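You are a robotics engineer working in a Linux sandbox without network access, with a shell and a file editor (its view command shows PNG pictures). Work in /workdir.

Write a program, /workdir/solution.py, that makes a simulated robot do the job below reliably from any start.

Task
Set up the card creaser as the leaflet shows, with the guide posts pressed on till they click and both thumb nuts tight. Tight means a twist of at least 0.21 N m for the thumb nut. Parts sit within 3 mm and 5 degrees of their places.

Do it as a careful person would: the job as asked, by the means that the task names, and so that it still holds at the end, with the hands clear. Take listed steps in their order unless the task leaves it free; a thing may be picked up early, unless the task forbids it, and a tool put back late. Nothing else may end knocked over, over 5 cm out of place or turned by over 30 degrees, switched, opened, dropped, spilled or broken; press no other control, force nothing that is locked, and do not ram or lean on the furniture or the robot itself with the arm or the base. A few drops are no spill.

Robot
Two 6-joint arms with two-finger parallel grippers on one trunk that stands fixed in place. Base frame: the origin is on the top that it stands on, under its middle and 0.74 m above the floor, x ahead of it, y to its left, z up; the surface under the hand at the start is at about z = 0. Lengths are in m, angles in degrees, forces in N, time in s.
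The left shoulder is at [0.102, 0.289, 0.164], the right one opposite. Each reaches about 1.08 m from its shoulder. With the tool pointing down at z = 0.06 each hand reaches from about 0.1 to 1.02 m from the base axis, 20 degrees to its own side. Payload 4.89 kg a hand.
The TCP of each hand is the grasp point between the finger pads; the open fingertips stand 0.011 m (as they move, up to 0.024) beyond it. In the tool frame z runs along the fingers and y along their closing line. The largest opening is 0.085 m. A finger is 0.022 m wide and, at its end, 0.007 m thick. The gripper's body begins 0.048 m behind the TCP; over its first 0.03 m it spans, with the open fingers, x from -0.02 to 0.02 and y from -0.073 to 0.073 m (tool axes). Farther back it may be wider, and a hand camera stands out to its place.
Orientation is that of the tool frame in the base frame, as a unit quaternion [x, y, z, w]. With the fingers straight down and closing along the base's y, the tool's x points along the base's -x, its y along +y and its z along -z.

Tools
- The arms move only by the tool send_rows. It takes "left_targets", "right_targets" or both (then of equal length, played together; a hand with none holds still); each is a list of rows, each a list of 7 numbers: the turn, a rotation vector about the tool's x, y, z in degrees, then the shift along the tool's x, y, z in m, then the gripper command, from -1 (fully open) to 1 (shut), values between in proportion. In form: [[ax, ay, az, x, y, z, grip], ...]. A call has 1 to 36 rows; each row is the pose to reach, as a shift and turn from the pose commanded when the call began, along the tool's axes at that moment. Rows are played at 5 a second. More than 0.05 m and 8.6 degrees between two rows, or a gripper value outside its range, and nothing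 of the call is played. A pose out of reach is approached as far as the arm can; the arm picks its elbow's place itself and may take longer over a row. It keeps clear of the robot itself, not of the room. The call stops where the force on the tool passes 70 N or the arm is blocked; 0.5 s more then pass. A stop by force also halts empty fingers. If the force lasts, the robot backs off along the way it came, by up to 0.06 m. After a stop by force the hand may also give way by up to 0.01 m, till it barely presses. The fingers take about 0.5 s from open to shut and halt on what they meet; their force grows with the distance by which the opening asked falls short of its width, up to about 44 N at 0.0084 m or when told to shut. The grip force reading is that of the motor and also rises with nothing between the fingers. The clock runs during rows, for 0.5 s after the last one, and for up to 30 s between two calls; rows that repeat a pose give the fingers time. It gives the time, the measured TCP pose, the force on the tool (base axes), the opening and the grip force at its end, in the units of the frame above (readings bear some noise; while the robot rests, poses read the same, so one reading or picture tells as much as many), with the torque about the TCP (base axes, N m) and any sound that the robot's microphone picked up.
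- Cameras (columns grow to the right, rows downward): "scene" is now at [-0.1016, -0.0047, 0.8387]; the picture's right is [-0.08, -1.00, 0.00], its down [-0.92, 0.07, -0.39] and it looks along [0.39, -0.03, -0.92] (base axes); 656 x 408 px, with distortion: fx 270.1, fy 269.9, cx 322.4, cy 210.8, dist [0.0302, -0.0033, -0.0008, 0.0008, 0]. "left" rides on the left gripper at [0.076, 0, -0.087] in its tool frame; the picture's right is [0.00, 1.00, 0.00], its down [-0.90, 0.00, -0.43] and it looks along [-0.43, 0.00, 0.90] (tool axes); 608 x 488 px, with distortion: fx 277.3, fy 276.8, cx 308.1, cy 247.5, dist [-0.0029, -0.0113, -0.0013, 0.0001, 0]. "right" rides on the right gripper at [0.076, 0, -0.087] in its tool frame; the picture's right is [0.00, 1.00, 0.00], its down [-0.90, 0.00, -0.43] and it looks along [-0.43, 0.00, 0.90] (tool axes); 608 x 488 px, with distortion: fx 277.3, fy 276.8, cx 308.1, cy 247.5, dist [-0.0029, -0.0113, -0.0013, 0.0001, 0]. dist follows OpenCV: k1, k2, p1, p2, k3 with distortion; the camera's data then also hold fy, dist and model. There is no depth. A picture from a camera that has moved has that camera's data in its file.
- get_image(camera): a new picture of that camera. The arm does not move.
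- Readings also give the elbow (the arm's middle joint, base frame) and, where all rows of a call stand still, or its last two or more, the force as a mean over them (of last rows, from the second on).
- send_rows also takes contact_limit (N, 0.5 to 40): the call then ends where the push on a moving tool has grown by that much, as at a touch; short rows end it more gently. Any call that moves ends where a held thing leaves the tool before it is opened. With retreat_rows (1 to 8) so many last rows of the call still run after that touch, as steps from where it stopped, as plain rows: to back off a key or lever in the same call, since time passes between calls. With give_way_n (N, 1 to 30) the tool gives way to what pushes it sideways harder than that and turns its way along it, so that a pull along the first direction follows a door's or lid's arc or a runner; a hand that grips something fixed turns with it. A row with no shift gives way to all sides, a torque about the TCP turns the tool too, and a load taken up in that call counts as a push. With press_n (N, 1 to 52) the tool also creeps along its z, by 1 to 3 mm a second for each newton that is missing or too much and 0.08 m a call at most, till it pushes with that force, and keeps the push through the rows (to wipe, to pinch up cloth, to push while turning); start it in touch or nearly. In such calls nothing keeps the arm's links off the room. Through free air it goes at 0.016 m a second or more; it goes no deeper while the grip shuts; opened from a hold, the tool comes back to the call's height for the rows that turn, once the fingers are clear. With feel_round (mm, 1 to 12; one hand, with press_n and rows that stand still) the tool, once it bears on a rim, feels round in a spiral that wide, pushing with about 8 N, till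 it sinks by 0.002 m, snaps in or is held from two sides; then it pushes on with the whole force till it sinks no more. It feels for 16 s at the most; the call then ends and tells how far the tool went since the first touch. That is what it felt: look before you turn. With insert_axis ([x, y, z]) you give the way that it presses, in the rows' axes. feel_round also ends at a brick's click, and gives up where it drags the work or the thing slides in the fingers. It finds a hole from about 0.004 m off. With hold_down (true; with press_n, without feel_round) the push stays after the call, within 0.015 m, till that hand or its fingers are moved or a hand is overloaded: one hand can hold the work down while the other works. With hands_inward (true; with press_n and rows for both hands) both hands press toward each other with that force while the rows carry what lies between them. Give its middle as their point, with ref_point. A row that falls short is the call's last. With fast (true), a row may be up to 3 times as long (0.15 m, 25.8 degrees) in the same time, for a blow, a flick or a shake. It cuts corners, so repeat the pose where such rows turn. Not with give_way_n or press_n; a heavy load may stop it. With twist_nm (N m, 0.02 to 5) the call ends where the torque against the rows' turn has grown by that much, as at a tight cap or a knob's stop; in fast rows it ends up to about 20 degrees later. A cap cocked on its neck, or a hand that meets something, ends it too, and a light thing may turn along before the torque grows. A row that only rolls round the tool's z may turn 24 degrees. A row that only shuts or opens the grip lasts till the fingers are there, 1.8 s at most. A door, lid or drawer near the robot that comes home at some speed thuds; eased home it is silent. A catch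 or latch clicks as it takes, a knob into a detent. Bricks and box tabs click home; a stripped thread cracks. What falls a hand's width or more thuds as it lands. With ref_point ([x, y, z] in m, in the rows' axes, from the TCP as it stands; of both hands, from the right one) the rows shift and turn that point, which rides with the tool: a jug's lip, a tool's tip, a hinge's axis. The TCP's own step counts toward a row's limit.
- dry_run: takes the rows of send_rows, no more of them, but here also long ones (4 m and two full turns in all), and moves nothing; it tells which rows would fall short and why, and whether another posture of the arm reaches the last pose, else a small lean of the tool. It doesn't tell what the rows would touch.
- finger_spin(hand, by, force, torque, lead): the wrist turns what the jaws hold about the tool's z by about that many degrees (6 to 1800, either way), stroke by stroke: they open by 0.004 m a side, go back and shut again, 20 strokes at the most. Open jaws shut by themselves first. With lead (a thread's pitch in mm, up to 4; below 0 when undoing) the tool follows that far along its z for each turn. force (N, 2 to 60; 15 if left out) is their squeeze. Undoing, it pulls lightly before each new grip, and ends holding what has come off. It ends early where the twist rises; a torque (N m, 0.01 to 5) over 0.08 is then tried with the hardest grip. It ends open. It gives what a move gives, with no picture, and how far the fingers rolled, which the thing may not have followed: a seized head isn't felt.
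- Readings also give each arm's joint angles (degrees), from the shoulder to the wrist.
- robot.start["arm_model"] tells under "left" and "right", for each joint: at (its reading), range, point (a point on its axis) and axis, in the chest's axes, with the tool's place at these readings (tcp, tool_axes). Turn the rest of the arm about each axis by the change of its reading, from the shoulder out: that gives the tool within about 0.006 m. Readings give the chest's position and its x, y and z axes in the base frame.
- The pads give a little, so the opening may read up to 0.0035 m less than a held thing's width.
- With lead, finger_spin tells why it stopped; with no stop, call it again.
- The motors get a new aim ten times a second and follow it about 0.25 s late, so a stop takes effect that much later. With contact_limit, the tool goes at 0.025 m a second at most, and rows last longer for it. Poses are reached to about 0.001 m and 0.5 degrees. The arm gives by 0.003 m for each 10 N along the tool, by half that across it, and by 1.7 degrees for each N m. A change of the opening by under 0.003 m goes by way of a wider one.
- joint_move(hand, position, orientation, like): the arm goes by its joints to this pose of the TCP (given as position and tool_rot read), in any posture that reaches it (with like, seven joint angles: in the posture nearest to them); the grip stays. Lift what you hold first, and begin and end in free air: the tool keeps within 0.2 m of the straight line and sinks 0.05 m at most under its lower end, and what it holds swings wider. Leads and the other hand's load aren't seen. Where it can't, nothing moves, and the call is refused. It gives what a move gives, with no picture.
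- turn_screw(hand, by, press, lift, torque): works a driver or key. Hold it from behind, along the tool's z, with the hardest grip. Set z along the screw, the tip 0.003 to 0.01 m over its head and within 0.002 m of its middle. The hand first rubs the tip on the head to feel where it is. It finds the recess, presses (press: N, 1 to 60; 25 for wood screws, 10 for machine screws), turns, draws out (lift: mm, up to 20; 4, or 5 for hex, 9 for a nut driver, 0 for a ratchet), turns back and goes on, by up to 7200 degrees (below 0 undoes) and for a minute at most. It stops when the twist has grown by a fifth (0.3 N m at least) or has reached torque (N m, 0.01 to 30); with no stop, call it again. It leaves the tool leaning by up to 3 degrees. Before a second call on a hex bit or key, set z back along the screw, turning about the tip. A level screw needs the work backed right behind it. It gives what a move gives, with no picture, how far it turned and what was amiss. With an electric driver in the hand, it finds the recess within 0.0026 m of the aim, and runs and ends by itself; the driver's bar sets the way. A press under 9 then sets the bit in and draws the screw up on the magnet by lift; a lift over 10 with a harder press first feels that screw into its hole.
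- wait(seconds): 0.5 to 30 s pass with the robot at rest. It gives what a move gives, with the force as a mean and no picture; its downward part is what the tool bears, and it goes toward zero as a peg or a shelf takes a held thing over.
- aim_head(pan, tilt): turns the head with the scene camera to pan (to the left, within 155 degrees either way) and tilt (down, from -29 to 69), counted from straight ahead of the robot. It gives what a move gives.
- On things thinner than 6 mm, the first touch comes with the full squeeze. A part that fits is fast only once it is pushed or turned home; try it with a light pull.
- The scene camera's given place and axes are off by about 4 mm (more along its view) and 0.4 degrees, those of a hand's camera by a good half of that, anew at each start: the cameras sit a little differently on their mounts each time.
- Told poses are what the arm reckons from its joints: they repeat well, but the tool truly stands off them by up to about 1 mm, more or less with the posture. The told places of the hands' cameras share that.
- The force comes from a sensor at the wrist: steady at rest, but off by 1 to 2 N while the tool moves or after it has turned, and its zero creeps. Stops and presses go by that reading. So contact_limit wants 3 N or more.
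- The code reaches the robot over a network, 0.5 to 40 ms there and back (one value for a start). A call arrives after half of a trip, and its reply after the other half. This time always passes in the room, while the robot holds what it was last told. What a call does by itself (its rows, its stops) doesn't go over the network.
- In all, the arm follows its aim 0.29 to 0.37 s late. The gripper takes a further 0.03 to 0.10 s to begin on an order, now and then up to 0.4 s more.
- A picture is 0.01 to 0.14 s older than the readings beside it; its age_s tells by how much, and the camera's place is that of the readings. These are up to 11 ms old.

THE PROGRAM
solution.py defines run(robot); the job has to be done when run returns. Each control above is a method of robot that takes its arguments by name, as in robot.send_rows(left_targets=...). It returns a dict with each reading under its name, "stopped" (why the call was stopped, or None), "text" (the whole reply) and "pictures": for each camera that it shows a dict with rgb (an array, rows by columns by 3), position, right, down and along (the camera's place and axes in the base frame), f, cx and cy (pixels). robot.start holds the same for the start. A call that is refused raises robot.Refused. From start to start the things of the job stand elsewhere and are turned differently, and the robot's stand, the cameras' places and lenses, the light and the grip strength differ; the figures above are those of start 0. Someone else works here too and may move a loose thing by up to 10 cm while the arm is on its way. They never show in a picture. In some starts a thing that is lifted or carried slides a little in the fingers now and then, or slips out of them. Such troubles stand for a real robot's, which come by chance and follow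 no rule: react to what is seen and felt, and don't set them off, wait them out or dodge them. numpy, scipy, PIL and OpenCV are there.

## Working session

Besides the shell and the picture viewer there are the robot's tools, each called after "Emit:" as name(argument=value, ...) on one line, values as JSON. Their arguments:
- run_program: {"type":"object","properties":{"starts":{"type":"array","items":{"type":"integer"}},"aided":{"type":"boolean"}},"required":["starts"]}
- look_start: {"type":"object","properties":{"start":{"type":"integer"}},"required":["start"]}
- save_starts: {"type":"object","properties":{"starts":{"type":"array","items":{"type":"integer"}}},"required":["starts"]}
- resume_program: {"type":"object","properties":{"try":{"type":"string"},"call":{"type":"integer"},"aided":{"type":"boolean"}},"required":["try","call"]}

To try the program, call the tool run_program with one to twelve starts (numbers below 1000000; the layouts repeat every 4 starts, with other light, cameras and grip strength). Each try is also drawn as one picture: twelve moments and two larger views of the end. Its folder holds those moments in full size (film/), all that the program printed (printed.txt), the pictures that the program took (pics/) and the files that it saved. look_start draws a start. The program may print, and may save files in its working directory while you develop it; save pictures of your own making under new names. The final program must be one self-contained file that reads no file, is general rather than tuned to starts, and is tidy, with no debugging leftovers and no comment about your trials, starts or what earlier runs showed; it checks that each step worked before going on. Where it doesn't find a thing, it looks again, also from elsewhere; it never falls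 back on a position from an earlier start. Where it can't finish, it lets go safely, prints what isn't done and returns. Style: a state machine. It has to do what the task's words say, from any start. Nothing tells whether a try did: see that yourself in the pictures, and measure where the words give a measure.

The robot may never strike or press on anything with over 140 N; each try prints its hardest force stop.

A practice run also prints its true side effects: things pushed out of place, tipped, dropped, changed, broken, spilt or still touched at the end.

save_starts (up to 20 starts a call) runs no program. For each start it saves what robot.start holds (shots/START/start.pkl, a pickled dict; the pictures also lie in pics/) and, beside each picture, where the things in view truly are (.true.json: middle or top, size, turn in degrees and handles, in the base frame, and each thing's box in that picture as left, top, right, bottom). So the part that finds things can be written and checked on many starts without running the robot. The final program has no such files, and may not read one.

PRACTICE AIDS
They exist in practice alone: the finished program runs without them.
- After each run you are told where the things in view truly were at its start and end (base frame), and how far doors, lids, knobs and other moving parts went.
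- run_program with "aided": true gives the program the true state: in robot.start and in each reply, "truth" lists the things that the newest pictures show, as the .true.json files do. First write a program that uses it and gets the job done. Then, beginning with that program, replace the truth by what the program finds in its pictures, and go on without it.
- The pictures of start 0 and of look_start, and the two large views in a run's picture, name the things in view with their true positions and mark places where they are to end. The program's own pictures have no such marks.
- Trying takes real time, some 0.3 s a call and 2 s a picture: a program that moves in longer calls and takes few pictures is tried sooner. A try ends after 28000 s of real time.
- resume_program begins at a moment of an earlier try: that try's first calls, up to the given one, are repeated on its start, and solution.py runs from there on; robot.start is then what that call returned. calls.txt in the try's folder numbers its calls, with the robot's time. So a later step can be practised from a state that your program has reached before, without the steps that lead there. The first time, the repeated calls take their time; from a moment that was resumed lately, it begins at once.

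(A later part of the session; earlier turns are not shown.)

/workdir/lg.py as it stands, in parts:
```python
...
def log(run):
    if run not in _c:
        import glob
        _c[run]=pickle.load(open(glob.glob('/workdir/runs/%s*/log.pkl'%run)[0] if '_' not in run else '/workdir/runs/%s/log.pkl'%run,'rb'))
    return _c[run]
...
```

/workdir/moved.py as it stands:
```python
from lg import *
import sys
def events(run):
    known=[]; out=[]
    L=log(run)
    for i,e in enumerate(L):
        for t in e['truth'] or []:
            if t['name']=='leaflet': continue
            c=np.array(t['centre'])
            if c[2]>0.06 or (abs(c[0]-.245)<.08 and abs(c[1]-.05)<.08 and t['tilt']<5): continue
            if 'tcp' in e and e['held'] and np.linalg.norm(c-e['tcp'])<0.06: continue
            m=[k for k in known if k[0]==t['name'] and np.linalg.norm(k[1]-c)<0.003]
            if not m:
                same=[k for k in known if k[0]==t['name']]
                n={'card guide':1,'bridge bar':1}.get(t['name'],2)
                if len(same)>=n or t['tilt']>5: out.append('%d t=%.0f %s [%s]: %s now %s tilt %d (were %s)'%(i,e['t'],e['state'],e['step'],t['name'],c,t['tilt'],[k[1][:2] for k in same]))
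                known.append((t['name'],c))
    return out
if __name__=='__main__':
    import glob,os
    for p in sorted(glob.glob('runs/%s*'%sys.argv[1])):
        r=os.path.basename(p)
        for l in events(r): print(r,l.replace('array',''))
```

Emit:
run_program(starts=[21,22,25,27,29,30,31,32,33,34], aided=true)

```text
start 21: the program ran to its end; ended at 1159 s after 552 calls; force stops 0; side effects: none; picture: runs/016_start21/film.png
truly, at the start (base frame, m): red spacer middle [0.068, 0.1, 0.019], turned -100.0 degrees; ridged wheel middle [0.104, 0.166, 0.007], turned -80.0 degrees; blue spacer middle [0.381, 0.35, 0.034], turned -64.0 degrees; ridged wheel middle [0.27, 0.277, 0.007], turned -93.0 degrees; yellow spacer middle [0.184, 0.181, 0.009], turned -125.0 degrees; red spacer middle [0.089, -0.028, 0.019], turned -100.0 degrees; grooved wheel middle [0.084, -0.103, 0.007], turned -63.0 degrees; blue spacer middle [0.258, -0.3, 0.034], turned -89.0 degrees; grooved wheel middle [0.352, -0.162, 0.007], turned -90.0 degrees; yellow spacer middle [0.214, -0.148, 0.009], turned -117.0 degrees; card guide middle [0.416, 0.189, 0.023], turned -69.0 degrees; bridge bar middle [0.363, -0.021, 0.006], turned -114.0 degrees; guide post middle [0.321, 0.373, 0.024], turned -60.0 degrees; guide post middle [0.265, -0.199, 0.024], turned -129.0 degrees; thumb nut middle [0.17, -0.295, 0.009], turned -69.0 degrees; leaflet middle [0.599, 0.123, 0.133], turned -77.0 degrees
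truly, at the end (base frame, m): ridged wheel middle [0.245, 0.075, 0.14], turned -125.0 degrees; blue spacer middle [0.245, 0.075, 0.099], turned -66.0 degrees; ridged wheel middle [0.245, 0.075, 0.058], turned -97.0 degrees; yellow spacer middle [0.245, 0.075, 0.156], turned -125.0 degrees; red spacer middle [0.245, 0.024, 0.032], turned -164.0 degrees; grooved wheel middle [0.245, 0.025, 0.14], turned -63.0 degrees; blue spacer middle [0.245, 0.025, 0.099], turned -43.0 degrees; grooved wheel middle [0.245, 0.024, 0.058], turned -90.0 degrees; yellow spacer middle [0.245, 0.025, 0.156], turned -117.0 degrees; card guide middle [0.189, 0.05, 0.037], turned -90.0 degrees; bridge bar middle [0.245, 0.05, 0.172], turned -90.0 degrees; thumb nut middle [0.245, 0.075, 0.186], turned 66.0 degrees; thumb nut middle [0.245, 0.025, 0.186], turned -6.0 degrees; leaflet middle [0.599, 0.123, 0.133], turned -77.0 degrees
guide post on the black side: the right camera doesn't show the base plate
the card creaser is set up

start 22: the program ran to its end; ended at 1062 s after 502 calls; force stops 0; side effects: none; picture: runs/016_start22/film.png
truly, at the start (base frame, m): red spacer middle [0.085, 0.085, 0.019], turned -66.0 degrees; ridged wheel middle [0.176, 0.276, 0.007], turned -90.0 degrees; blue spacer middle [0.37, 0.298, 0.034], turned -90.0 degrees; ridged wheel middle [0.264, 0.291, 0.007], turned -92.0 degrees; yellow spacer middle [0.324, 0.198, 0.009], turned -91.0 degrees; red spacer middle [0.065, -0.058, 0.019], turned -115.0 degrees; grooved wheel middle [0.099, -0.135, 0.007], turned -116.0 degrees; blue spacer middle [0.361, -0.195, 0.034], turned -70.0 degrees; grooved wheel middle [0.32, -0.12, 0.007], turned -102.0 degrees; yellow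 spacer middle [0.239, -0.096, 0.009], turned -88.0 degrees; card guide middle [0.405, 0.119, 0.023], turned -71.0 degrees; bridge bar middle [0.403, -0.04, 0.006], turned -121.0 degrees; guide post middle [0.201, 0.224, 0.024], turned -78.0 degrees; guide post middle [0.294, -0.236, 0.024], turned -67.0 degrees; thumb nut middle [0.2, -0.24, 0.009], turned -95.0 degrees; leaflet middle [0.636, 0.163, 0.133], turned -93.0 degrees
truly, at the end (base frame, m): ridged wheel middle [0.245, 0.075, 0.14], turned -166.0 degrees; blue spacer middle [0.245, 0.075, 0.099], turned -90.0 degrees; ridged wheel middle [0.245, 0.075, 0.058], turned -135.0 degrees; yellow spacer middle [0.245, 0.075, 0.156], turned -91.0 degrees; red spacer middle [0.245, 0.025, 0.032], turned -173.0 degrees; grooved wheel middle [0.245, 0.025, 0.058], turned -115.0 degrees; blue spacer middle [0.245, 0.025, 0.099], turned -74.0 degrees; grooved wheel middle [0.245, 0.025, 0.14], turned -102.0 degrees; yellow spacer middle [0.245, 0.025, 0.156], turned -87.0 degrees; card guide middle [0.189, 0.049, 0.037], turned -90.0 degrees; bridge bar middle [0.245, 0.05, 0.172], turned -90.0 degrees; thumb nut middle [0.245, 0.075, 0.186], turned 82.0 degrees; thumb nut middle [0.245, 0.025, 0.186], turned -73.0 degrees; leaflet middle [0.636, 0.163, 0.133], turned -93.0 degrees
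the card creaser is set up

start 25: the program ran to its end; ended at 1153 s after 538 calls; force stops 0; side effects: none; picture: runs/016_start25/film.png
truly, at the start (base frame, m): red spacer middle [0.068, 0.1, 0.019], turned -100.0 degrees; ridged wheel middle [0.104, 0.166, 0.007], turned -80.0 degrees; blue spacer middle [0.381, 0.35, 0.034], turned -64.0 degrees; ridged wheel middle [0.27, 0.277, 0.007], turned -93.0 degrees; yellow spacer middle [0.184, 0.181, 0.009], turned -125.0 degrees; red spacer middle [0.089, -0.028, 0.019], turned -100.0 degrees; grooved wheel middle [0.084, -0.103, 0.007], turned -63.0 degrees; blue spacer middle [0.258, -0.3, 0.034], turned -89.0 degrees; grooved wheel middle [0.352, -0.162, 0.007], turned -90.0 degrees; yellow spacer middle [0.214, -0.148, 0.009], turned -117.0 degrees; card guide middle [0.416, 0.189, 0.023], turned -69.0 degrees; bridge bar middle [0.363, -0.021, 0.006], turned -114.0 degrees; guide post middle [0.321, 0.373, 0.024], turned -60.0 degrees; guide post middle [0.265, -0.199, 0.024], turned -129.0 degrees; thumb nut middle [0.17, -0.295, 0.009], turned -69.0 degrees; leaflet middle [0.599, 0.123, 0.133], turned -77.0 degrees
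truly, at the end (base frame, m): ridged wheel middle [0.245, 0.075, 0.14], turned -85.0 degrees; blue spacer middle [0.245, 0.075, 0.099], turned -66.0 degrees; ridged wheel middle [0.245, 0.075, 0.058], turned -124.0 degrees; yellow spacer middle [0.245, 0.075, 0.156], turned -125.0 degrees; red spacer middle [0.245, 0.024, 0.032], turned 156.0 degrees; grooved wheel middle [0.245, 0.025, 0.14], turned -63.0 degrees; blue spacer middle [0.245, 0.024, 0.099], turned -45.0 degrees; grooved wheel middle [0.245, 0.024, 0.058], turned -90.0 degrees; yellow spacer middle [0.245, 0.025, 0.156], turned -117.0 degrees; card guide middle [0.189, 0.05, 0.037], turned -90.0 degrees; bridge bar middle [0.245, 0.05, 0.172], turned -90.0 degrees; thumb nut middle [0.245, 0.075, 0.186], turned 69.0 degrees; thumb nut middle [0.245, 0.025, 0.186], turned -2.0 degrees; leaflet middle [0.599, 0.123, 0.133], turned -77.0 degrees
the card creaser is set up

start 27: the program ran to its end; ended at 530 s after 515 calls; force stops 0; side effects: creaser wheel a0 is still touched; picture: runs/016_start27/film.png
truly, at the start (base frame, m): red spacer middle [0.127, 0.088, 0.019], turned -67.0 degrees; ridged wheel middle [0.084, 0.188, 0.007], turned -62.0 degrees; blue spacer middle [0.353, 0.39, 0.034], turned -88.0 degrees; ridged wheel middle [0.2, 0.272, 0.007], turned -118.0 degrees; yellow spacer middle [0.27, 0.175, 0.009], turned -79.0 degrees; red spacer middle [0.116, -0.048, 0.019], turned -86.0 degrees; grooved wheel middle [0.173, -0.207, 0.007], turned -108.0 degrees; blue spacer middle [0.399, -0.277, 0.034], turned -122.0 degrees; grooved wheel middle [0.267, -0.179, 0.007], turned -61.0 degrees; yellow spacer middle [0.283, -0.1, 0.009], turned -75.0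 degrees; card guide middle [0.356, 0.157, 0.023], turned -70.0 degrees; bridge bar middle [0.424, -0.034, 0.006], turned -119.0 degrees; guide post middle [0.421, 0.246, 0.024], turned -120.0 degrees; guide post middle [0.35, -0.218, 0.024], turned -93.0 degrees; thumb nut middle [0.106, -0.203, 0.009], turned -104.0 degrees; leaflet middle [0.626, -0.049, 0.133], turned -92.0 degrees
truly, at the end (base frame, m): red spacer middle [0.245, 0.076, 0.033], turned -165.0 degrees; ridged wheel middle [0.425, -0.41, 0.366], turned -37.0 degrees; blue spacer middle [0.245, 0.075, 0.099], turned -88.0 degrees; ridged wheel middle [0.245, 0.075, 0.058], turned 112.0 degrees; yellow spacer middle [0.27, 0.175, 0.009], turned -79.0 degrees; grooved wheel middle [0.245, 0.024, 0.058], turned -44.0 degrees; blue spacer middle [0.245, 0.025, 0.099], turned -124.0 degrees; grooved wheel middle [0.245, 0.025, 0.14], turned 10.0 degrees; yellow spacer middle [0.283, -0.1, 0.009], turned -75.0 degrees; card guide middle [0.189, 0.05, 0.037], turned -90.0 degrees; bridge bar middle [0.424, -0.034, 0.006], turned -119.0 degrees; guide post middle [0.301, 0.061, 0.038], turned -110.0 degrees; guide post middle [0.301, 0.039, 0.038], turned -104.0 degrees; thumb nut middle [0.106, -0.203, 0.009], turned -104.0 degrees
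ridged wheel on the amber side: there is no free spot to put it down
ridged wheel on the amber side: the right arm finds no way to where it is needed
not done: ridged wheel on the amber side, yellow spacer on the amber side, yellow spacer o

start 29: the program ran to its end; ended at 1141 s after 548 calls; force stops 0; side effects: none; picture: runs/016_start29/film.png
truly, at the start (base frame, m): red spacer middle [0.068, 0.1, 0.019], turned -100.0 degrees; ridged wheel middle [0.104, 0.166, 0.007], turned -80.0 degrees; blue spacer middle [0.381, 0.35, 0.034], turned -64.0 degrees; ridged wheel middle [0.27, 0.277, 0.007], turned -93.0 degrees; yellow spacer middle [0.184, 0.181, 0.009], turned -125.0 degrees; red spacer middle [0.089, -0.028, 0.019], turned -100.0 degrees; grooved wheel middle [0.084, -0.103, 0.007], turned -63.0 degrees; blue spacer middle [0.258, -0.3, 0.034], turned -89.0 degrees; grooved wheel middle [0.352, -0.162, 0.007], turned -90.0 degrees; yellow spacer middle [0.214, -0.148, 0.009], turned -117.0 degrees; card guide middle [0.416, 0.189, 0.023], turned -69.0 degrees; bridge bar middle [0.363, -0.021, 0.006], turned -114.0 degrees; guide post middle [0.321, 0.373, 0.024], turned -60.0 degrees; guide post middle [0.265, -0.199, 0.024], turned -129.0 degrees; thumb nut middle [0.17, -0.295, 0.009], turned -69.0 degrees; leaflet middle [0.599, 0.123, 0.133], turned -77.0 degrees
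truly, at the end (base frame, m): ridged wheel middle [0.245, 0.075, 0.14], turned -125.0 degrees; blue spacer middle [0.245, 0.075, 0.099], turned -66.0 degrees; ridged wheel middle [0.245, 0.075, 0.058], turned -128.0 degrees; yellow spacer middle [0.245, 0.075, 0.156], turned -125.0 degrees; grooved wheel middle [0.245, 0.025, 0.14], turned -64.0 degrees; blue spacer middle [0.245, 0.025, 0.099], turned -45.0 degrees; grooved wheel middle [0.245, 0.025, 0.058], turned -90.0 degrees; yellow spacer middle [0.245, 0.025, 0.156], turned -117.0 degrees; card guide middle [0.189, 0.05, 0.037], turned -90.0 degrees; bridge bar middle [0.246, 0.051, 0.172], turned -90.0 degrees; thumb nut middle [0.245, 0.075, 0.186], turned 68.0 degrees; thumb nut middle [0.245, 0.025, 0.186], turned -3.0 degrees; leaflet middle [0.599, 0.123, 0.133], turned -77.0 degrees
the card creaser is set up

start 30: the program ran to its end; ended at 1061 s after 502 calls; force stops 0; side effects: none; picture: runs/016_start30/film.png
truly, at the start (base frame, m): red spacer middle [0.085, 0.085, 0.019], turned -66.0 degrees; ridged wheel middle [0.176, 0.276, 0.007], turned -90.0 degrees; blue spacer middle [0.37, 0.298, 0.034], turned -90.0 degrees; ridged wheel middle [0.264, 0.291, 0.007], turned -92.0 degrees; yellow spacer middle [0.324, 0.198, 0.009], turned -91.0 degrees; red spacer middle [0.065, -0.058, 0.019], turned -115.0 degrees; grooved wheel middle [0.099, -0.135, 0.007], turned -116.0 degrees; blue spacer middle [0.361, -0.195, 0.034], turned -70.0 degrees; grooved wheel middle [0.32, -0.12, 0.007], turned -102.0 degrees; yellow spacer middle [0.239, -0.096, 0.009], turned -88.0 degrees; card guide middle [0.405, 0.119, 0.023], turned -71.0 degrees; bridge bar middle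 [0.403, -0.04, 0.006], turned -121.0 degrees; guide post middle [0.201, 0.224, 0.024], turned -78.0 degrees; guide post middle [0.294, -0.236, 0.024], turned -67.0 degrees; thumb nut middle [0.2, -0.24, 0.009], turned -95.0 degrees; leaflet middle [0.636, 0.163, 0.133], turned -93.0 degrees
truly, at the end (base frame, m): red spacer middle [0.245, 0.075, 0.033], turned -71.0 degrees; ridged wheel middle [0.245, 0.075, 0.14], turned -166.0 degrees; blue spacer middle [0.245, 0.075, 0.099], turned -90.0 degrees; ridged wheel middle [0.245, 0.075, 0.058], turned -138.0 degrees; yellow spacer middle [0.245, 0.075, 0.156], turned -92.0 degrees; grooved wheel middle [0.245, 0.024, 0.058], turned -113.0 degrees; blue spacer middle [0.245, 0.025, 0.099], turned -72.0 degrees; grooved wheel middle [0.245, 0.024, 0.14], turned -102.0 degrees; yellow spacer middle [0.245, 0.025, 0.156], turned -88.0 degrees; card guide middle [0.189, 0.05, 0.037], turned -90.0 degrees; bridge bar middle [0.246, 0.05, 0.172], turned -90.0 degrees; thumb nut middle [0.245, 0.075, 0.186], turned 84.0 degrees; thumb nut middle [0.245, 0.025, 0.186], turned -71.0 degrees; leaflet middle [0.636, 0.163, 0.133], turned -93.0 degrees
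the card creaser is set up

start 31: the program ran to its end; ended at 1057 s after 557 calls; force stops 0; side effects: none; picture: runs/016_start31/film.png
truly, at the start (base frame, m): red spacer middle [0.127, 0.088, 0.019], turned -67.0 degrees; ridged wheel middle [0.084, 0.188, 0.007], turned -62.0 degrees; blue spacer middle [0.353, 0.39, 0.034], turned -88.0 degrees; ridged wheel middle [0.2, 0.272, 0.007], turned -118.0 degrees; yellow spacer middle [0.27, 0.175, 0.009], turned -79.0 degrees; red spacer middle [0.116, -0.048, 0.019], turned -86.0 degrees; grooved wheel middle [0.173, -0.207, 0.007], turned -108.0 degrees; blue spacer middle [0.399, -0.277, 0.034], turned -122.0 degrees; grooved wheel middle [0.267, -0.179, 0.007], turned -61.0 degrees; yellow spacer middle [0.283, -0.1, 0.009], turned -75.0 degrees; card guide middle [0.356, 0.157, 0.023], turned -70.0 degrees; bridge bar middle [0.424, -0.034, 0.006], turned -119.0 degrees; guide post middle [0.421, 0.246, 0.024], turned -120.0 degrees; thumb nut middle [0.171, 0.345, 0.009], turned -102.0 degrees; guide post middle [0.35, -0.218, 0.024], turned -93.0 degrees; thumb nut middle [0.106, -0.203, 0.009], turned -104.0 degrees
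truly, at the end (base frame, m): ridged wheel middle [0.245, 0.075, 0.14], turned -123.0 degrees; blue spacer middle [0.245, 0.075, 0.099], turned -88.0 degrees; ridged wheel middle [0.245, 0.075, 0.058], turned -170.0 degrees; yellow spacer middle [0.245, 0.075, 0.156], turned -79.0 degrees; grooved wheel middle [0.245, 0.025, 0.058], turned -45.0 degrees; blue spacer middle [0.245, 0.025, 0.099], turned -123.0 degrees; grooved wheel middle [0.245, 0.025, 0.14], turned -60.0 degrees; yellow spacer middle [0.245, 0.025, 0.156], turned -75.0 degrees; card guide middle [0.189, 0.05, 0.037], turned -90.0 degrees; bridge bar middle [0.245, 0.05, 0.172], turned -90.0 degrees; guide post middle [0.301, 0.061, 0.038], turned -110.0 degrees; thumb nut middle [0.245, 0.075, 0.186], turned -128.0 degrees; guide post middle [0.301, 0.039, 0.038], turned -104.0 degrees; thumb nut middle [0.245, 0.025, 0.186], turned -84.0 degrees
the card creaser is set up

start 32: the program ran to its end; ended at 1060 s after 516 calls; force stops 0; side effects: none; picture: runs/016_start32/film.png
truly, at the start (base frame, m): red spacer middle [0.313, 0.21, 0.019], turned -97.0 degrees; ridged wheel middle [0.114, 0.239, 0.007], turned -68.0 degrees; blue spacer middle [0.338, 0.328, 0.034], turned -90.0 degrees; ridged wheel middle [0.276, 0.272, 0.007], turned -84.0 degrees; yellow spacer middle [0.361, 0.061, 0.009], turned -104.0 degrees; red spacer middle [0.084, -0.046, 0.019], turned -122.0 degrees; grooved wheel middle [0.068, -0.119, 0.007], turned -103.0 degrees; blue spacer middle [0.301, -0.308, 0.034], turned -114.0 degrees; grooved wheel middle [0.216, -0.203, 0.007], turned -121.0 degrees; yellow spacer middle [0.295, -0.111, 0.009], turned -122.0 degrees; card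 guide middle [0.44, 0.124, 0.023], turned -105.0 degrees; bridge bar middle [0.424, -0.14, 0.006], turned -115.0 degrees; guide post middle [0.199, 0.246, 0.024], turned -89.0 degrees; thumb nut middle [0.19, 0.333, 0.009], turned -66.0 degrees; guide post middle [0.343, -0.232, 0.024], turned -93.0 degrees; thumb nut middle [0.12, -0.213, 0.009], turned -70.0 degrees
truly, at the end (base frame, m): ridged wheel middle [0.245, 0.075, 0.14], turned -125.0 degrees; blue spacer middle [0.245, 0.075, 0.099], turned -90.0 degrees; ridged wheel middle [0.245, 0.075, 0.058], turned -170.0 degrees; yellow spacer middle [0.245, 0.075, 0.156], turned -15.0 degrees; grooved wheel middle [0.245, 0.024, 0.14], turned -102.0 degrees; blue spacer middle [0.245, 0.025, 0.099], turned -113.0 degrees; grooved wheel middle [0.245, 0.025, 0.058], turned -128.0 degrees; yellow spacer middle [0.245, 0.025, 0.156], turned -122.0 degrees; card guide middle [0.189, 0.05, 0.037], turned -90.0 degrees; bridge bar middle [0.245, 0.05, 0.172], turned -90.0 degrees; thumb nut middle [0.245, 0.075, 0.186], turned 168.0 degrees; thumb nut middle [0.245, 0.025, 0.186], turned -49.0 degrees
the card creaser is set up

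start 33: the program ran to its end; ended at 1217 s after 569 calls; force stops 0; side effects: none; picture: runs/016_start33/film.png
truly, at the start (base frame, m): red spacer middle [0.068, 0.1, 0.019], turned -100.0 degrees; ridged wheel middle [0.104, 0.166, 0.007], turned -80.0 degrees; blue spacer middle [0.381, 0.35, 0.034], turned -64.0 degrees; ridged wheel middle [0.27, 0.277, 0.007], turned -93.0 degrees; yellow spacer middle [0.184, 0.181, 0.009], turned -125.0 degrees; red spacer middle [0.089, -0.028, 0.019], turned -100.0 degrees; grooved wheel middle [0.084, -0.103, 0.007], turned -63.0 degrees; blue spacer middle [0.258, -0.3, 0.034], turned -89.0 degrees; grooved wheel middle [0.352, -0.162, 0.007], turned -90.0 degrees; yellow spacer middle [0.214, -0.148, 0.009], turned -117.0 degrees; card guide middle [0.416, 0.189, 0.023], turned -69.0 degrees; bridge bar middle [0.363, -0.021, 0.006], turned -114.0 degrees; guide post middle [0.321, 0.373, 0.024], turned -60.0 degrees; guide post middle [0.265, -0.199, 0.024], turned -129.0 degrees; thumb nut middle [0.17, -0.295, 0.009], turned -69.0 degrees; leaflet middle [0.599, 0.123, 0.133], turned -77.0 degrees
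truly, at the end (base frame, m): ridged wheel middle [0.245, 0.075, 0.14], turned -125.0 degrees; blue spacer middle [0.245, 0.075, 0.099], turned -66.0 degrees; ridged wheel middle [0.245, 0.075, 0.058], turned -124.0 degrees; yellow spacer middle [0.245, 0.075, 0.156], turned -126.0 degrees; grooved wheel middle [0.245, 0.024, 0.14], turned -64.0 degrees; blue spacer middle [0.245, 0.024, 0.099], turned -46.0 degrees; grooved wheel middle [0.245, 0.025, 0.058], turned -90.0 degrees; card guide middle [0.189, 0.05, 0.037], turned -90.0 degrees; bridge bar middle [0.245, 0.05, 0.172], turned -90.0 degrees; guide post middle [0.301, 0.06, 0.038], turned -95.0 degrees; thumb nut middle [0.245, 0.075, 0.186], turned 67.0 degrees; guide post middle [0.301, 0.039, 0.038], turned 39.0 degrees; thumb nut middle [0.245, 0.025, 0.186], turned -7.0 degrees; leaflet middle [0.599, 0.123, 0.133], turned -77.0 degrees
the card creaser is set up

start 34: the program ran to its end; ended at 1094 s after 518 calls; force stops 0; side effects: none; picture: runs/016_start34/film.png
truly, at the start (base frame, m): red spacer middle [0.085, 0.085, 0.019], turned -66.0 degrees; ridged wheel middle [0.176, 0.276, 0.007], turned -90.0 degrees; blue spacer middle [0.37, 0.298, 0.034], turned -90.0 degrees; ridged wheel middle [0.264, 0.291, 0.007], turned -92.0 degrees; yellow spacer middle [0.324, 0.198, 0.009], turned -91.0 degrees; red spacer middle [0.065, -0.058, 0.019], turned -115.0 degrees; grooved wheel middle [0.099, -0.135, 0.007], turned -116.0 degrees; blue spacer middle [0.362, -0.195, 0.034], turned -70.0 degrees; grooved wheel middle [0.32, -0.12, 0.007], turned -102.0 degrees; yellow spacer middle [0.239, -0.096, 0.009], turned -88.0 degrees; card guide middle [0.405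, 0.119, 0.023], turned -71.0 degrees; bridge bar middle [0.403, -0.04, 0.006], turned -121.0 degrees; guide post middle [0.201, 0.224, 0.024], turned -78.0 degrees; guide post middle [0.294, -0.236, 0.024], turned -67.0 degrees; thumb nut middle [0.2, -0.24, 0.009], turned -95.0 degrees; leaflet middle [0.636, 0.163, 0.133], turned -93.0 degrees
truly, at the end (base frame, m): ridged wheel middle [0.245, 0.075, 0.058], turned -172.0 degrees; blue spacer middle [0.245, 0.075, 0.099], turned -90.0 degrees; ridged wheel middle [0.245, 0.075, 0.14], turned -93.0 degrees; yellow spacer middle [0.245, 0.075, 0.156], turned -91.0 degrees; grooved wheel middle [0.245, 0.024, 0.058], turned -117.0 degrees; blue spacer middle [0.245, 0.025, 0.099], turned -72.0 degrees; grooved wheel middle [0.245, 0.025, 0.14], turned -103.0 degrees; yellow spacer middle [0.245, 0.025, 0.156], turned -88.0 degrees; card guide middle [0.189, 0.05, 0.037], turned -90.0 degrees; bridge bar middle [0.245, 0.05, 0.172], turned -90.0 degrees; guide post middle [0.301, 0.061, 0.038], turned -98.0 degrees; thumb nut middle [0.245, 0.075, 0.186], turned 79.0 degrees; guide post middle [0.301, 0.039, 0.038], turned -62.0 degrees; thumb nut middle [0.245, 0.025, 0.186], turned -90.0 degrees; leaflet middle [0.636, 0.163, 0.133], turned -93.0 degrees
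the card creaser is set up
```

```bash
cd /workdir; tac runs/016_start27/log.txt | sed -n '1,/== pick/p' | tac | cut -c1-170 | uniq -c | awk '!s[$0]++' | head -24; echo; sed -n '1,/camera doesn/p' runs/016_start21/log.txt | grep -v "map" | tail -12 | cut -c1-150; cat > ev.sh <<'EOF'
#!/bin/bash
for d in runs/$1*; do echo "--- $d"; grep -v "dry:" $d/log.txt | awk '/^==/{st=$0} /true slide/{if($0!~/[0-9][0-9]\. ?[0-9]? *\] [01]$/ && $0!~/ [6-9]\. ?[0-9]?\] 0$/ && st!=pst){print st,$0; pst=st}} /HELD by|>>.*(slip|didn|no |isn|pop)|CHECK False|crack/{print $0} /== (search|set_down|lost|draw)/{print}' | uniq | head -${N:-12} | cut -c1-130; done
EOF
chmod +x ev.sh; ./ev.sh 016; python3 moved.py 016 | grep -v "thumb nut now" | cut -c1-170
```

```text
      1 == pick ridged wheel on the amber side 1
      1   part [0.0837 0.1872 0.007 ] tilt 0 0.92
      1   #331 504.0 r 1  [0.0838, 0.1877, 0.1147] yaw -45.2 tilt 0.2 F [-3.8, 7.1, 0.8] Tz 0.01 w 0.0665 
      1   #332 508.5 r 19 {'contact_limit': 5} [0.0842, 0.187, 0.0226] yaw -45.2 tilt 0.2 F [-0.7, 0.5, 0.6] Tz 0.03 w 0.0665 
      1   #334 pic 54
      1   JUDGE [-0.2132  0.7514  0.    ] [0.84 1.  ]
      1   #335 510.4 r 1 {'contact_limit': 5} [0.0838, 0.188, 0.0225] yaw -45.2 tilt 0.2 F [0.2, -0.1, -0.3] Tz -0.01 w 0.0665 
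      1   #336 511.8 r 3  [0.0838, 0.188, 0.0226] yaw -45.1 tilt 0.3 F [0.08, -0.56, 0.18] Tz -0.03 w 0.0498 
      1 == carry ridged wheel on the amber side 1
      4   dry: right hand would fall short: (row 1: the arm would meet the other arm; short by 0.094 m and 0.0 degrees; another posture of the ar
      1 == set_down ridged wheel on the amber side 1
    168   dry: right hand would fall short: (row 1: the arm would meet the other arm; short by 0.094 m and 0.0 degrees; another posture of the ar
      1 >> ridged wheel on the amber side: there is no free spot to put it down
      1 == give_up ridged wheel on the amber side 1
      1   dry: right hand would fall short: row 1 (row 1: the arm would meet the other arm; short by 0.072 m and 0.0 degrees; another posture of 
      1 >> ridged wheel on the amber side: the right arm finds no way to where it is needed
      1 == finish ridged wheel on the amber side 1
      1 >> not done: ridged wheel on the amber side, yellow spacer on the amber side, yellow spacer on the black side, bridge bar, thumb nut on the amber side, thumb nut on the b
      2   dry: right hand would fall short: (row 1: the arm would meet the other arm; short by 0.093 m and 0.0 degrees; another posture of the ar
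      1   #512 519.9 r 24  [0.084, 0.1877, 0.042] yaw -45.1 tilt 0.1 F [0.4, -0.5, -2.1] Tz -0.02 w 0.0498 
      1   #515 529.6 l 19  [0.4248, 0.4123, 0.3805] yaw 20.3 tilt 0.3 F [0.6, -0.7, -1.3] Tz -0.26 w 0.0851   #514 525.2 r 18  [0.4248, -0.4098, 0.3819] yaw -20.1 tilt 0.2 F [1.2

    plate left [0.2449 0.0494 0.    ] -0.33 [ 0.0018 -0.0008  0.0003]
== calibrate_hands guide post on the black side 0
  #24 46.5 l 7  [0.4254, 0.4109, 0.38] yaw 19.9 tilt 0.3 F [-0.4, 0.9, 0.2] Tz -0.01 w 0.085 
  #26 50.0 r 14  [0.2446, 0.0495, 0.2347] yaw -90.3 tilt 0.2 F [2.5, -3.1, 8.4] Tz -0.06 w 0.085 
  #28 pic 5
  #30 54.6 r 14  [0.2448, 0.0494, 0.2349] yaw -0.3 tilt 0.0 F [0.0, -0.3, 0.2] Tz 0.0 w 0.085 
  #32 pic 6
  #34 59.1 r 14  [0.2448, 0.0494, 0.2345] yaw 89.6 tilt 0.1 F [-2.0, 2.4, -7.8] Tz 0.07 w 0.085 
  #36 pic 7
  #38 63.7 r 14  [0.2448, 0.0495, 0.2352] yaw 179.5 tilt 0.1 F [-2.2, 3.6, -11.7] Tz 0.08 w 0.085 
  #40 pic 8
>> guide post on the black side: the right camera doesn't show the base plate
--- runs/016_start21
== search_near ridged wheel on the amber side 1
== set_down bridge bar 1
--- runs/016_start22
== search_table red spacer on the black side 1
--- runs/016_start25
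== carry guide post on the amber side 2       true slide [-2.7 -0.7  0.2] 0
== fit_part guide post on the amber side 2       true slide [-2.7 -0.7  0.2] 0
== search_near ridged wheel on the amber side 1
== set_down bridge bar 1
--- runs/016_start27
== search_near ridged wheel on the amber side 1
== set_down ridged wheel on the amber side 1
>> ridged wheel on the amber side: there is no free spot to put it down
>> ridged wheel on the amber side: the right arm finds no way to where it is needed
--- runs/016_start29
== search_table ridged wheel on the amber side 1
== set_down bridge bar 1
--- runs/016_start30
== search_table red spacer on the black side 1
--- runs/016_start31
== search_table guide post on the amber side 1
== set_down thumb nut on the amber side 1
--- runs/016_start32
== search_near ridged wheel on the amber side 1
--- runs/016_start33
== carry red spacer on the amber side 1       true slide [0.3 0.5 5.4] 1
  HELD by truth [-0.4295 -0.0459  5.1842] 0.5985806650096492
== fit_part red spacer on the amber side 1       true slide [-0.7  0.5  5.4] 1
== search_table ridged wheel on the amber side 1
== set_down bridge bar 1
== set_down thumb nut on the black side 1
--- runs/016_start34
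== search_table red spacer on the black side 1
== search_near ridged wheel on the amber side 1
016_start21 39 t=350 pick [ridged wheel on the amber side]: ridged wheel now [0.327 0.26  0.007] tilt 0 (were [([0.104, 0.166]), ([0.27 , 0.277])])
016_start21 71 t=684 aim [bridge bar]: bridge bar now [ 0.421 -0.02   0.006] tilt 0 (were [([ 0.363, -0.021])])
016_start25 52 t=523 pick [ridged wheel on the amber side]: ridged wheel now [0.07  0.091 0.007] tilt 0 (were [([0.104, 0.166]), ([0.27 , 0.277])])
016_start25 68 t=679 aim [bridge bar]: bridge bar now [ 0.42  -0.02   0.006] tilt 0 (were [([ 0.363, -0.021])])
016_start27 35 t=338 pick [ridged wheel on the amber side]: ridged wheel now [0.11  0.252 0.007] tilt 0 (were [([0.084, 0.188]), ([0.2  , 0.272])])
016_start29 68 t=692 aim [bridge bar]: bridge bar now [ 0.419 -0.02   0.006] tilt 0 (were [([ 0.363, -0.021])])
016_start32 51 t=488 pick [ridged wheel on the amber side]: ridged wheel now [0.197 0.212 0.007] tilt 0 (were [([0.114, 0.239]), ([0.276, 0.272])])
016_start33 68 t=713 aim [bridge bar]: bridge bar now [ 0.421 -0.02   0.006] tilt 0 (were [([ 0.363, -0.021])])
016_start34 38 t=360 pick [ridged wheel on the amber side]: ridged wheel now [0.329 0.254 0.007] tilt 0 (were [([0.176, 0.276]), ([0.264, 0.291])])
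```

```bash
cd /workdir && ls && wc -l src/*.py && cat build.sh dev.py
```

```text
build.sh
cal.pkl
chk1.py
data.py
det.pkl
det1.py
det2.py
dev.py
dims.py
dims2.py
dims3.py
ed.py
ev.sh
fake.py
held1.py
lg.py
lib0.py
lib1.py
meas.py
moved.py
pics
runs
shots
show.sh
sol.py
solution.py
src
src_v1
start0
v
x.npy
  160 src/10_shapes.py
  184 src/20_things.py
  129 src/30_view.py
  178 src/40_find.py
  197 src/50_arm.py
   74 src/60_table.py
   47 src/65_grasp.py
  475 src/70_job.py
 1444 total
#!/bin/bash
# usage: build.sh [extra dev files...]
cd /workdir; cat src/[0-9]*.py > sol.py; cat sol.py "$@" > solution.py


# ================= development logging only =================
import re, pickle, time, traceback
np.set_printoptions(precision=4, suppress=True, linewidth=200)
LOG=[]; TXT=[]; CUR={'state':None,'truth':None,'job':None}
def say(*a): TXT.append(' '.join(map(str,a)))
_print=print
def print(*a):
    say(">>",*a)
    if not str(a[0]).endswith((": done","N m")): _print(str(a[0])[:90])
class Proxy:
    def __init__(s,r): s._r=r; s.start=r.start; s.Refused=r.Refused; s.t=0; s.n=0
    def __getattr__(s,name):
        f=getattr(s._r,name)
        def call(**kw):
            try: rep=f(**kw)
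            except s.Refused as e: say('  REFUSED',name,e); raise
            s.n+=1
            j=CUR['job']
            if rep.get('truth'): CUR['truth']=rep['truth']
            if j.held is not None and j.todo and rep.get('truth') and j.arm.name+'_position' in rep:
                T=Pose(np.array(rep[j.arm.name+'_position']),Rot.from_quat(rep[j.arm.name+'_tool_rot'])); k=j.step.kind
                c=[t for t in rep['truth'] if t['name']==k.name]
                if c:
                    t=min(c,key=lambda t:np.linalg.norm(t['centre']-T.at)); d=(T.inv()(np.array(t['centre']))-j.grasp.held(k.middle))*1000
                    CUR['dev']=d,t['tilt']
                    if np.abs(d).max()>2.6 or t['tilt']>4: say('      true slide',np.round(d,1),t['tilt'])
            if name=='get_image':
                p=dict(rep['pictures'][kw['camera']]); p['rgb']=cv2.imencode('.png',p['rgb'])[1]
                a=[a for a in j.arms if a.name==kw['camera']]
                e=dict(state=CUR['state'],step=str(j.todo[0]) if j.todo else None,cam=kw['camera'],pic=p,truth=rep.get('truth'),t=s.t,ndone=len(j.table.done))
                P=lambda q: None if q is None else (q.at,q.rot.as_quat())
                if a: a=a[0]; e.update(tcp=a.pose.at,opening=a.opening,mount=P(a.mount),plate=P(a.plate),held=P(j.held),part=None if j.part is None else P(j.part.pose))
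                LOG.append(e); say('  #%d pic'%s.n,len(LOG)-1)
            elif name=='dry_run':
                if 'every row' not in rep['text']: say('  dry:',re.sub(r'row \d+(, \d+)+ ','',rep['text'])[:130].replace('\n',' | '))
            elif name!='wait':
                s.t=rep['time_s']; n='left' if 'left_targets' in kw or kw.get('hand')=='left' else 'right'
                std=('time_s','left','right','chest','head','stops so','truth')
                ex=[l.replace('the force on the tool changed by as much as was asked','TOUCH').replace('; the commanded pose now lies on the row\'s line, as far along as the tool got','')[:130] for l in rep['text'].split('\n') if not l.startswith(std)]
                o={k:v for k,v in kw.items() if 'targets' not in k and k not in('insert_axis','hand')}
                R=Rot.from_quat(rep[n+'_tool_rot'])
                say('  #%d'%s.n,s.t,n[0],len(kw.get(n+'_targets',[])),o or '',rep[n+'_position'],'yaw %.1f tilt %.1f'%(wrap(heading(R.apply([0,1,0]))-90),180-Pose(0,R).tilt),'F',rep.get(n+'_mean force',rep[n+'_ft_force']),'Tz',rep[n+'_ft_torque'][2],'w',rep[n+'_grip_width'],ex or '')
            return rep
        return call
def _wrap(name):
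    f=getattr(Job,name)
    def g(self):
        CUR['state']=name; say('==',name,self.todo[0] if self.todo else '',self.tries)
        if name in('approach','aim','pick') and self.part: say('  part',self.part.centre,'tilt %.0f'%self.part.pose.tilt,'%.2f'%self.part.score)
        r=f(self)
        if name in('calibrate_hands','search_table'):
            for p in self.table.loose: say('    map',p.kind.name,p.centre,'%.0f %.0f %.2f %.2f'%(p.pose.yaw,p.pose.tilt,p.score,p.range))
            for a in self.arms:
                if a.plate: say('    plate',a.name,a.plate.at,'%.2f'%a.plate.yaw,a.mount.at-CAMERA_MOUNT.at)
        return r
    setattr(Job,name,g)
for _n in 'locate_plate calibrate_hands search_near search_table give_up choose approach aim pick carry set_down lost fit_part draw_back tighten check finish prove_tight review push_home'.split():
    if hasattr(Job,_n): _wrap(_n)
_fh=find_held
def find_held(view,kind,expected,*a):
    r=_fh(view,kind,expected,*a)
    say('  HELD',kind.name,expected.at*1000,None if r is None else ((r.at-expected.at)*1000,'swing %.1f'%(180-r.tilt),np.round(view.agreement(kind.model,view.tool*r),2)))
    if CUR.get('truth'):
        d,tilt=CUR.get('dev',(np.zeros(3),0)); j=CUR['job']; true=j.grasp.held.moved(d/1000*[1,0,1])
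        if np.linalg.norm(true(kind.middle)-expected(kind.middle))<0.003 and tilt<3: return r if r is not None and np.linalg.norm(r.at-expected.at)<0.001 else expected
        c=[]
        for sw in {tilt,-tilt}:
            m=true(kind.middle); p=Pose(np.zeros(3),turn('y',sw)*true.rot); p=p.moved(m-p(kind.middle))
            p=fit(view,kind.model,view.tool*p,[0.0005,0.0002,0.0005,0,0.005,0],view.tool.rot); c.append((view.agreement(kind.model,p)[0],view.tool.inv()*p))
        r=max(c,key=lambda x:x[0])[1]; say('  HELD by truth',(r.at-expected.at)*1000,180-r.tilt)
    return r
_fr=fit_resting
def fit_resting(view,kind,pose):
    r=_fr(view,kind,pose)
    if CUR['state']=='pick': say('  JUDGE',(r.at-pose.at)*1000,np.round(view.agreement(kind.model,r),2))
    return r
_is=is_seated
def is_seated(view,kind,seat):
    r=_is(view,kind,seat); say('  CHECK',r,np.round(view.agreement(kind.model,seat),2)); return r
def run(robot):
    j=CUR['job']=Job(Proxy(robot))
    if 'HOOK' in globals(): HOOK(j)
    try: j.run()
    except Exception: say(traceback.format_exc()); _print(traceback.format_exc()[-120:])
    open('log.txt','w').write('\n'.join(TXT)); pickle.dump(LOG,open('log.pkl','wb'))
```

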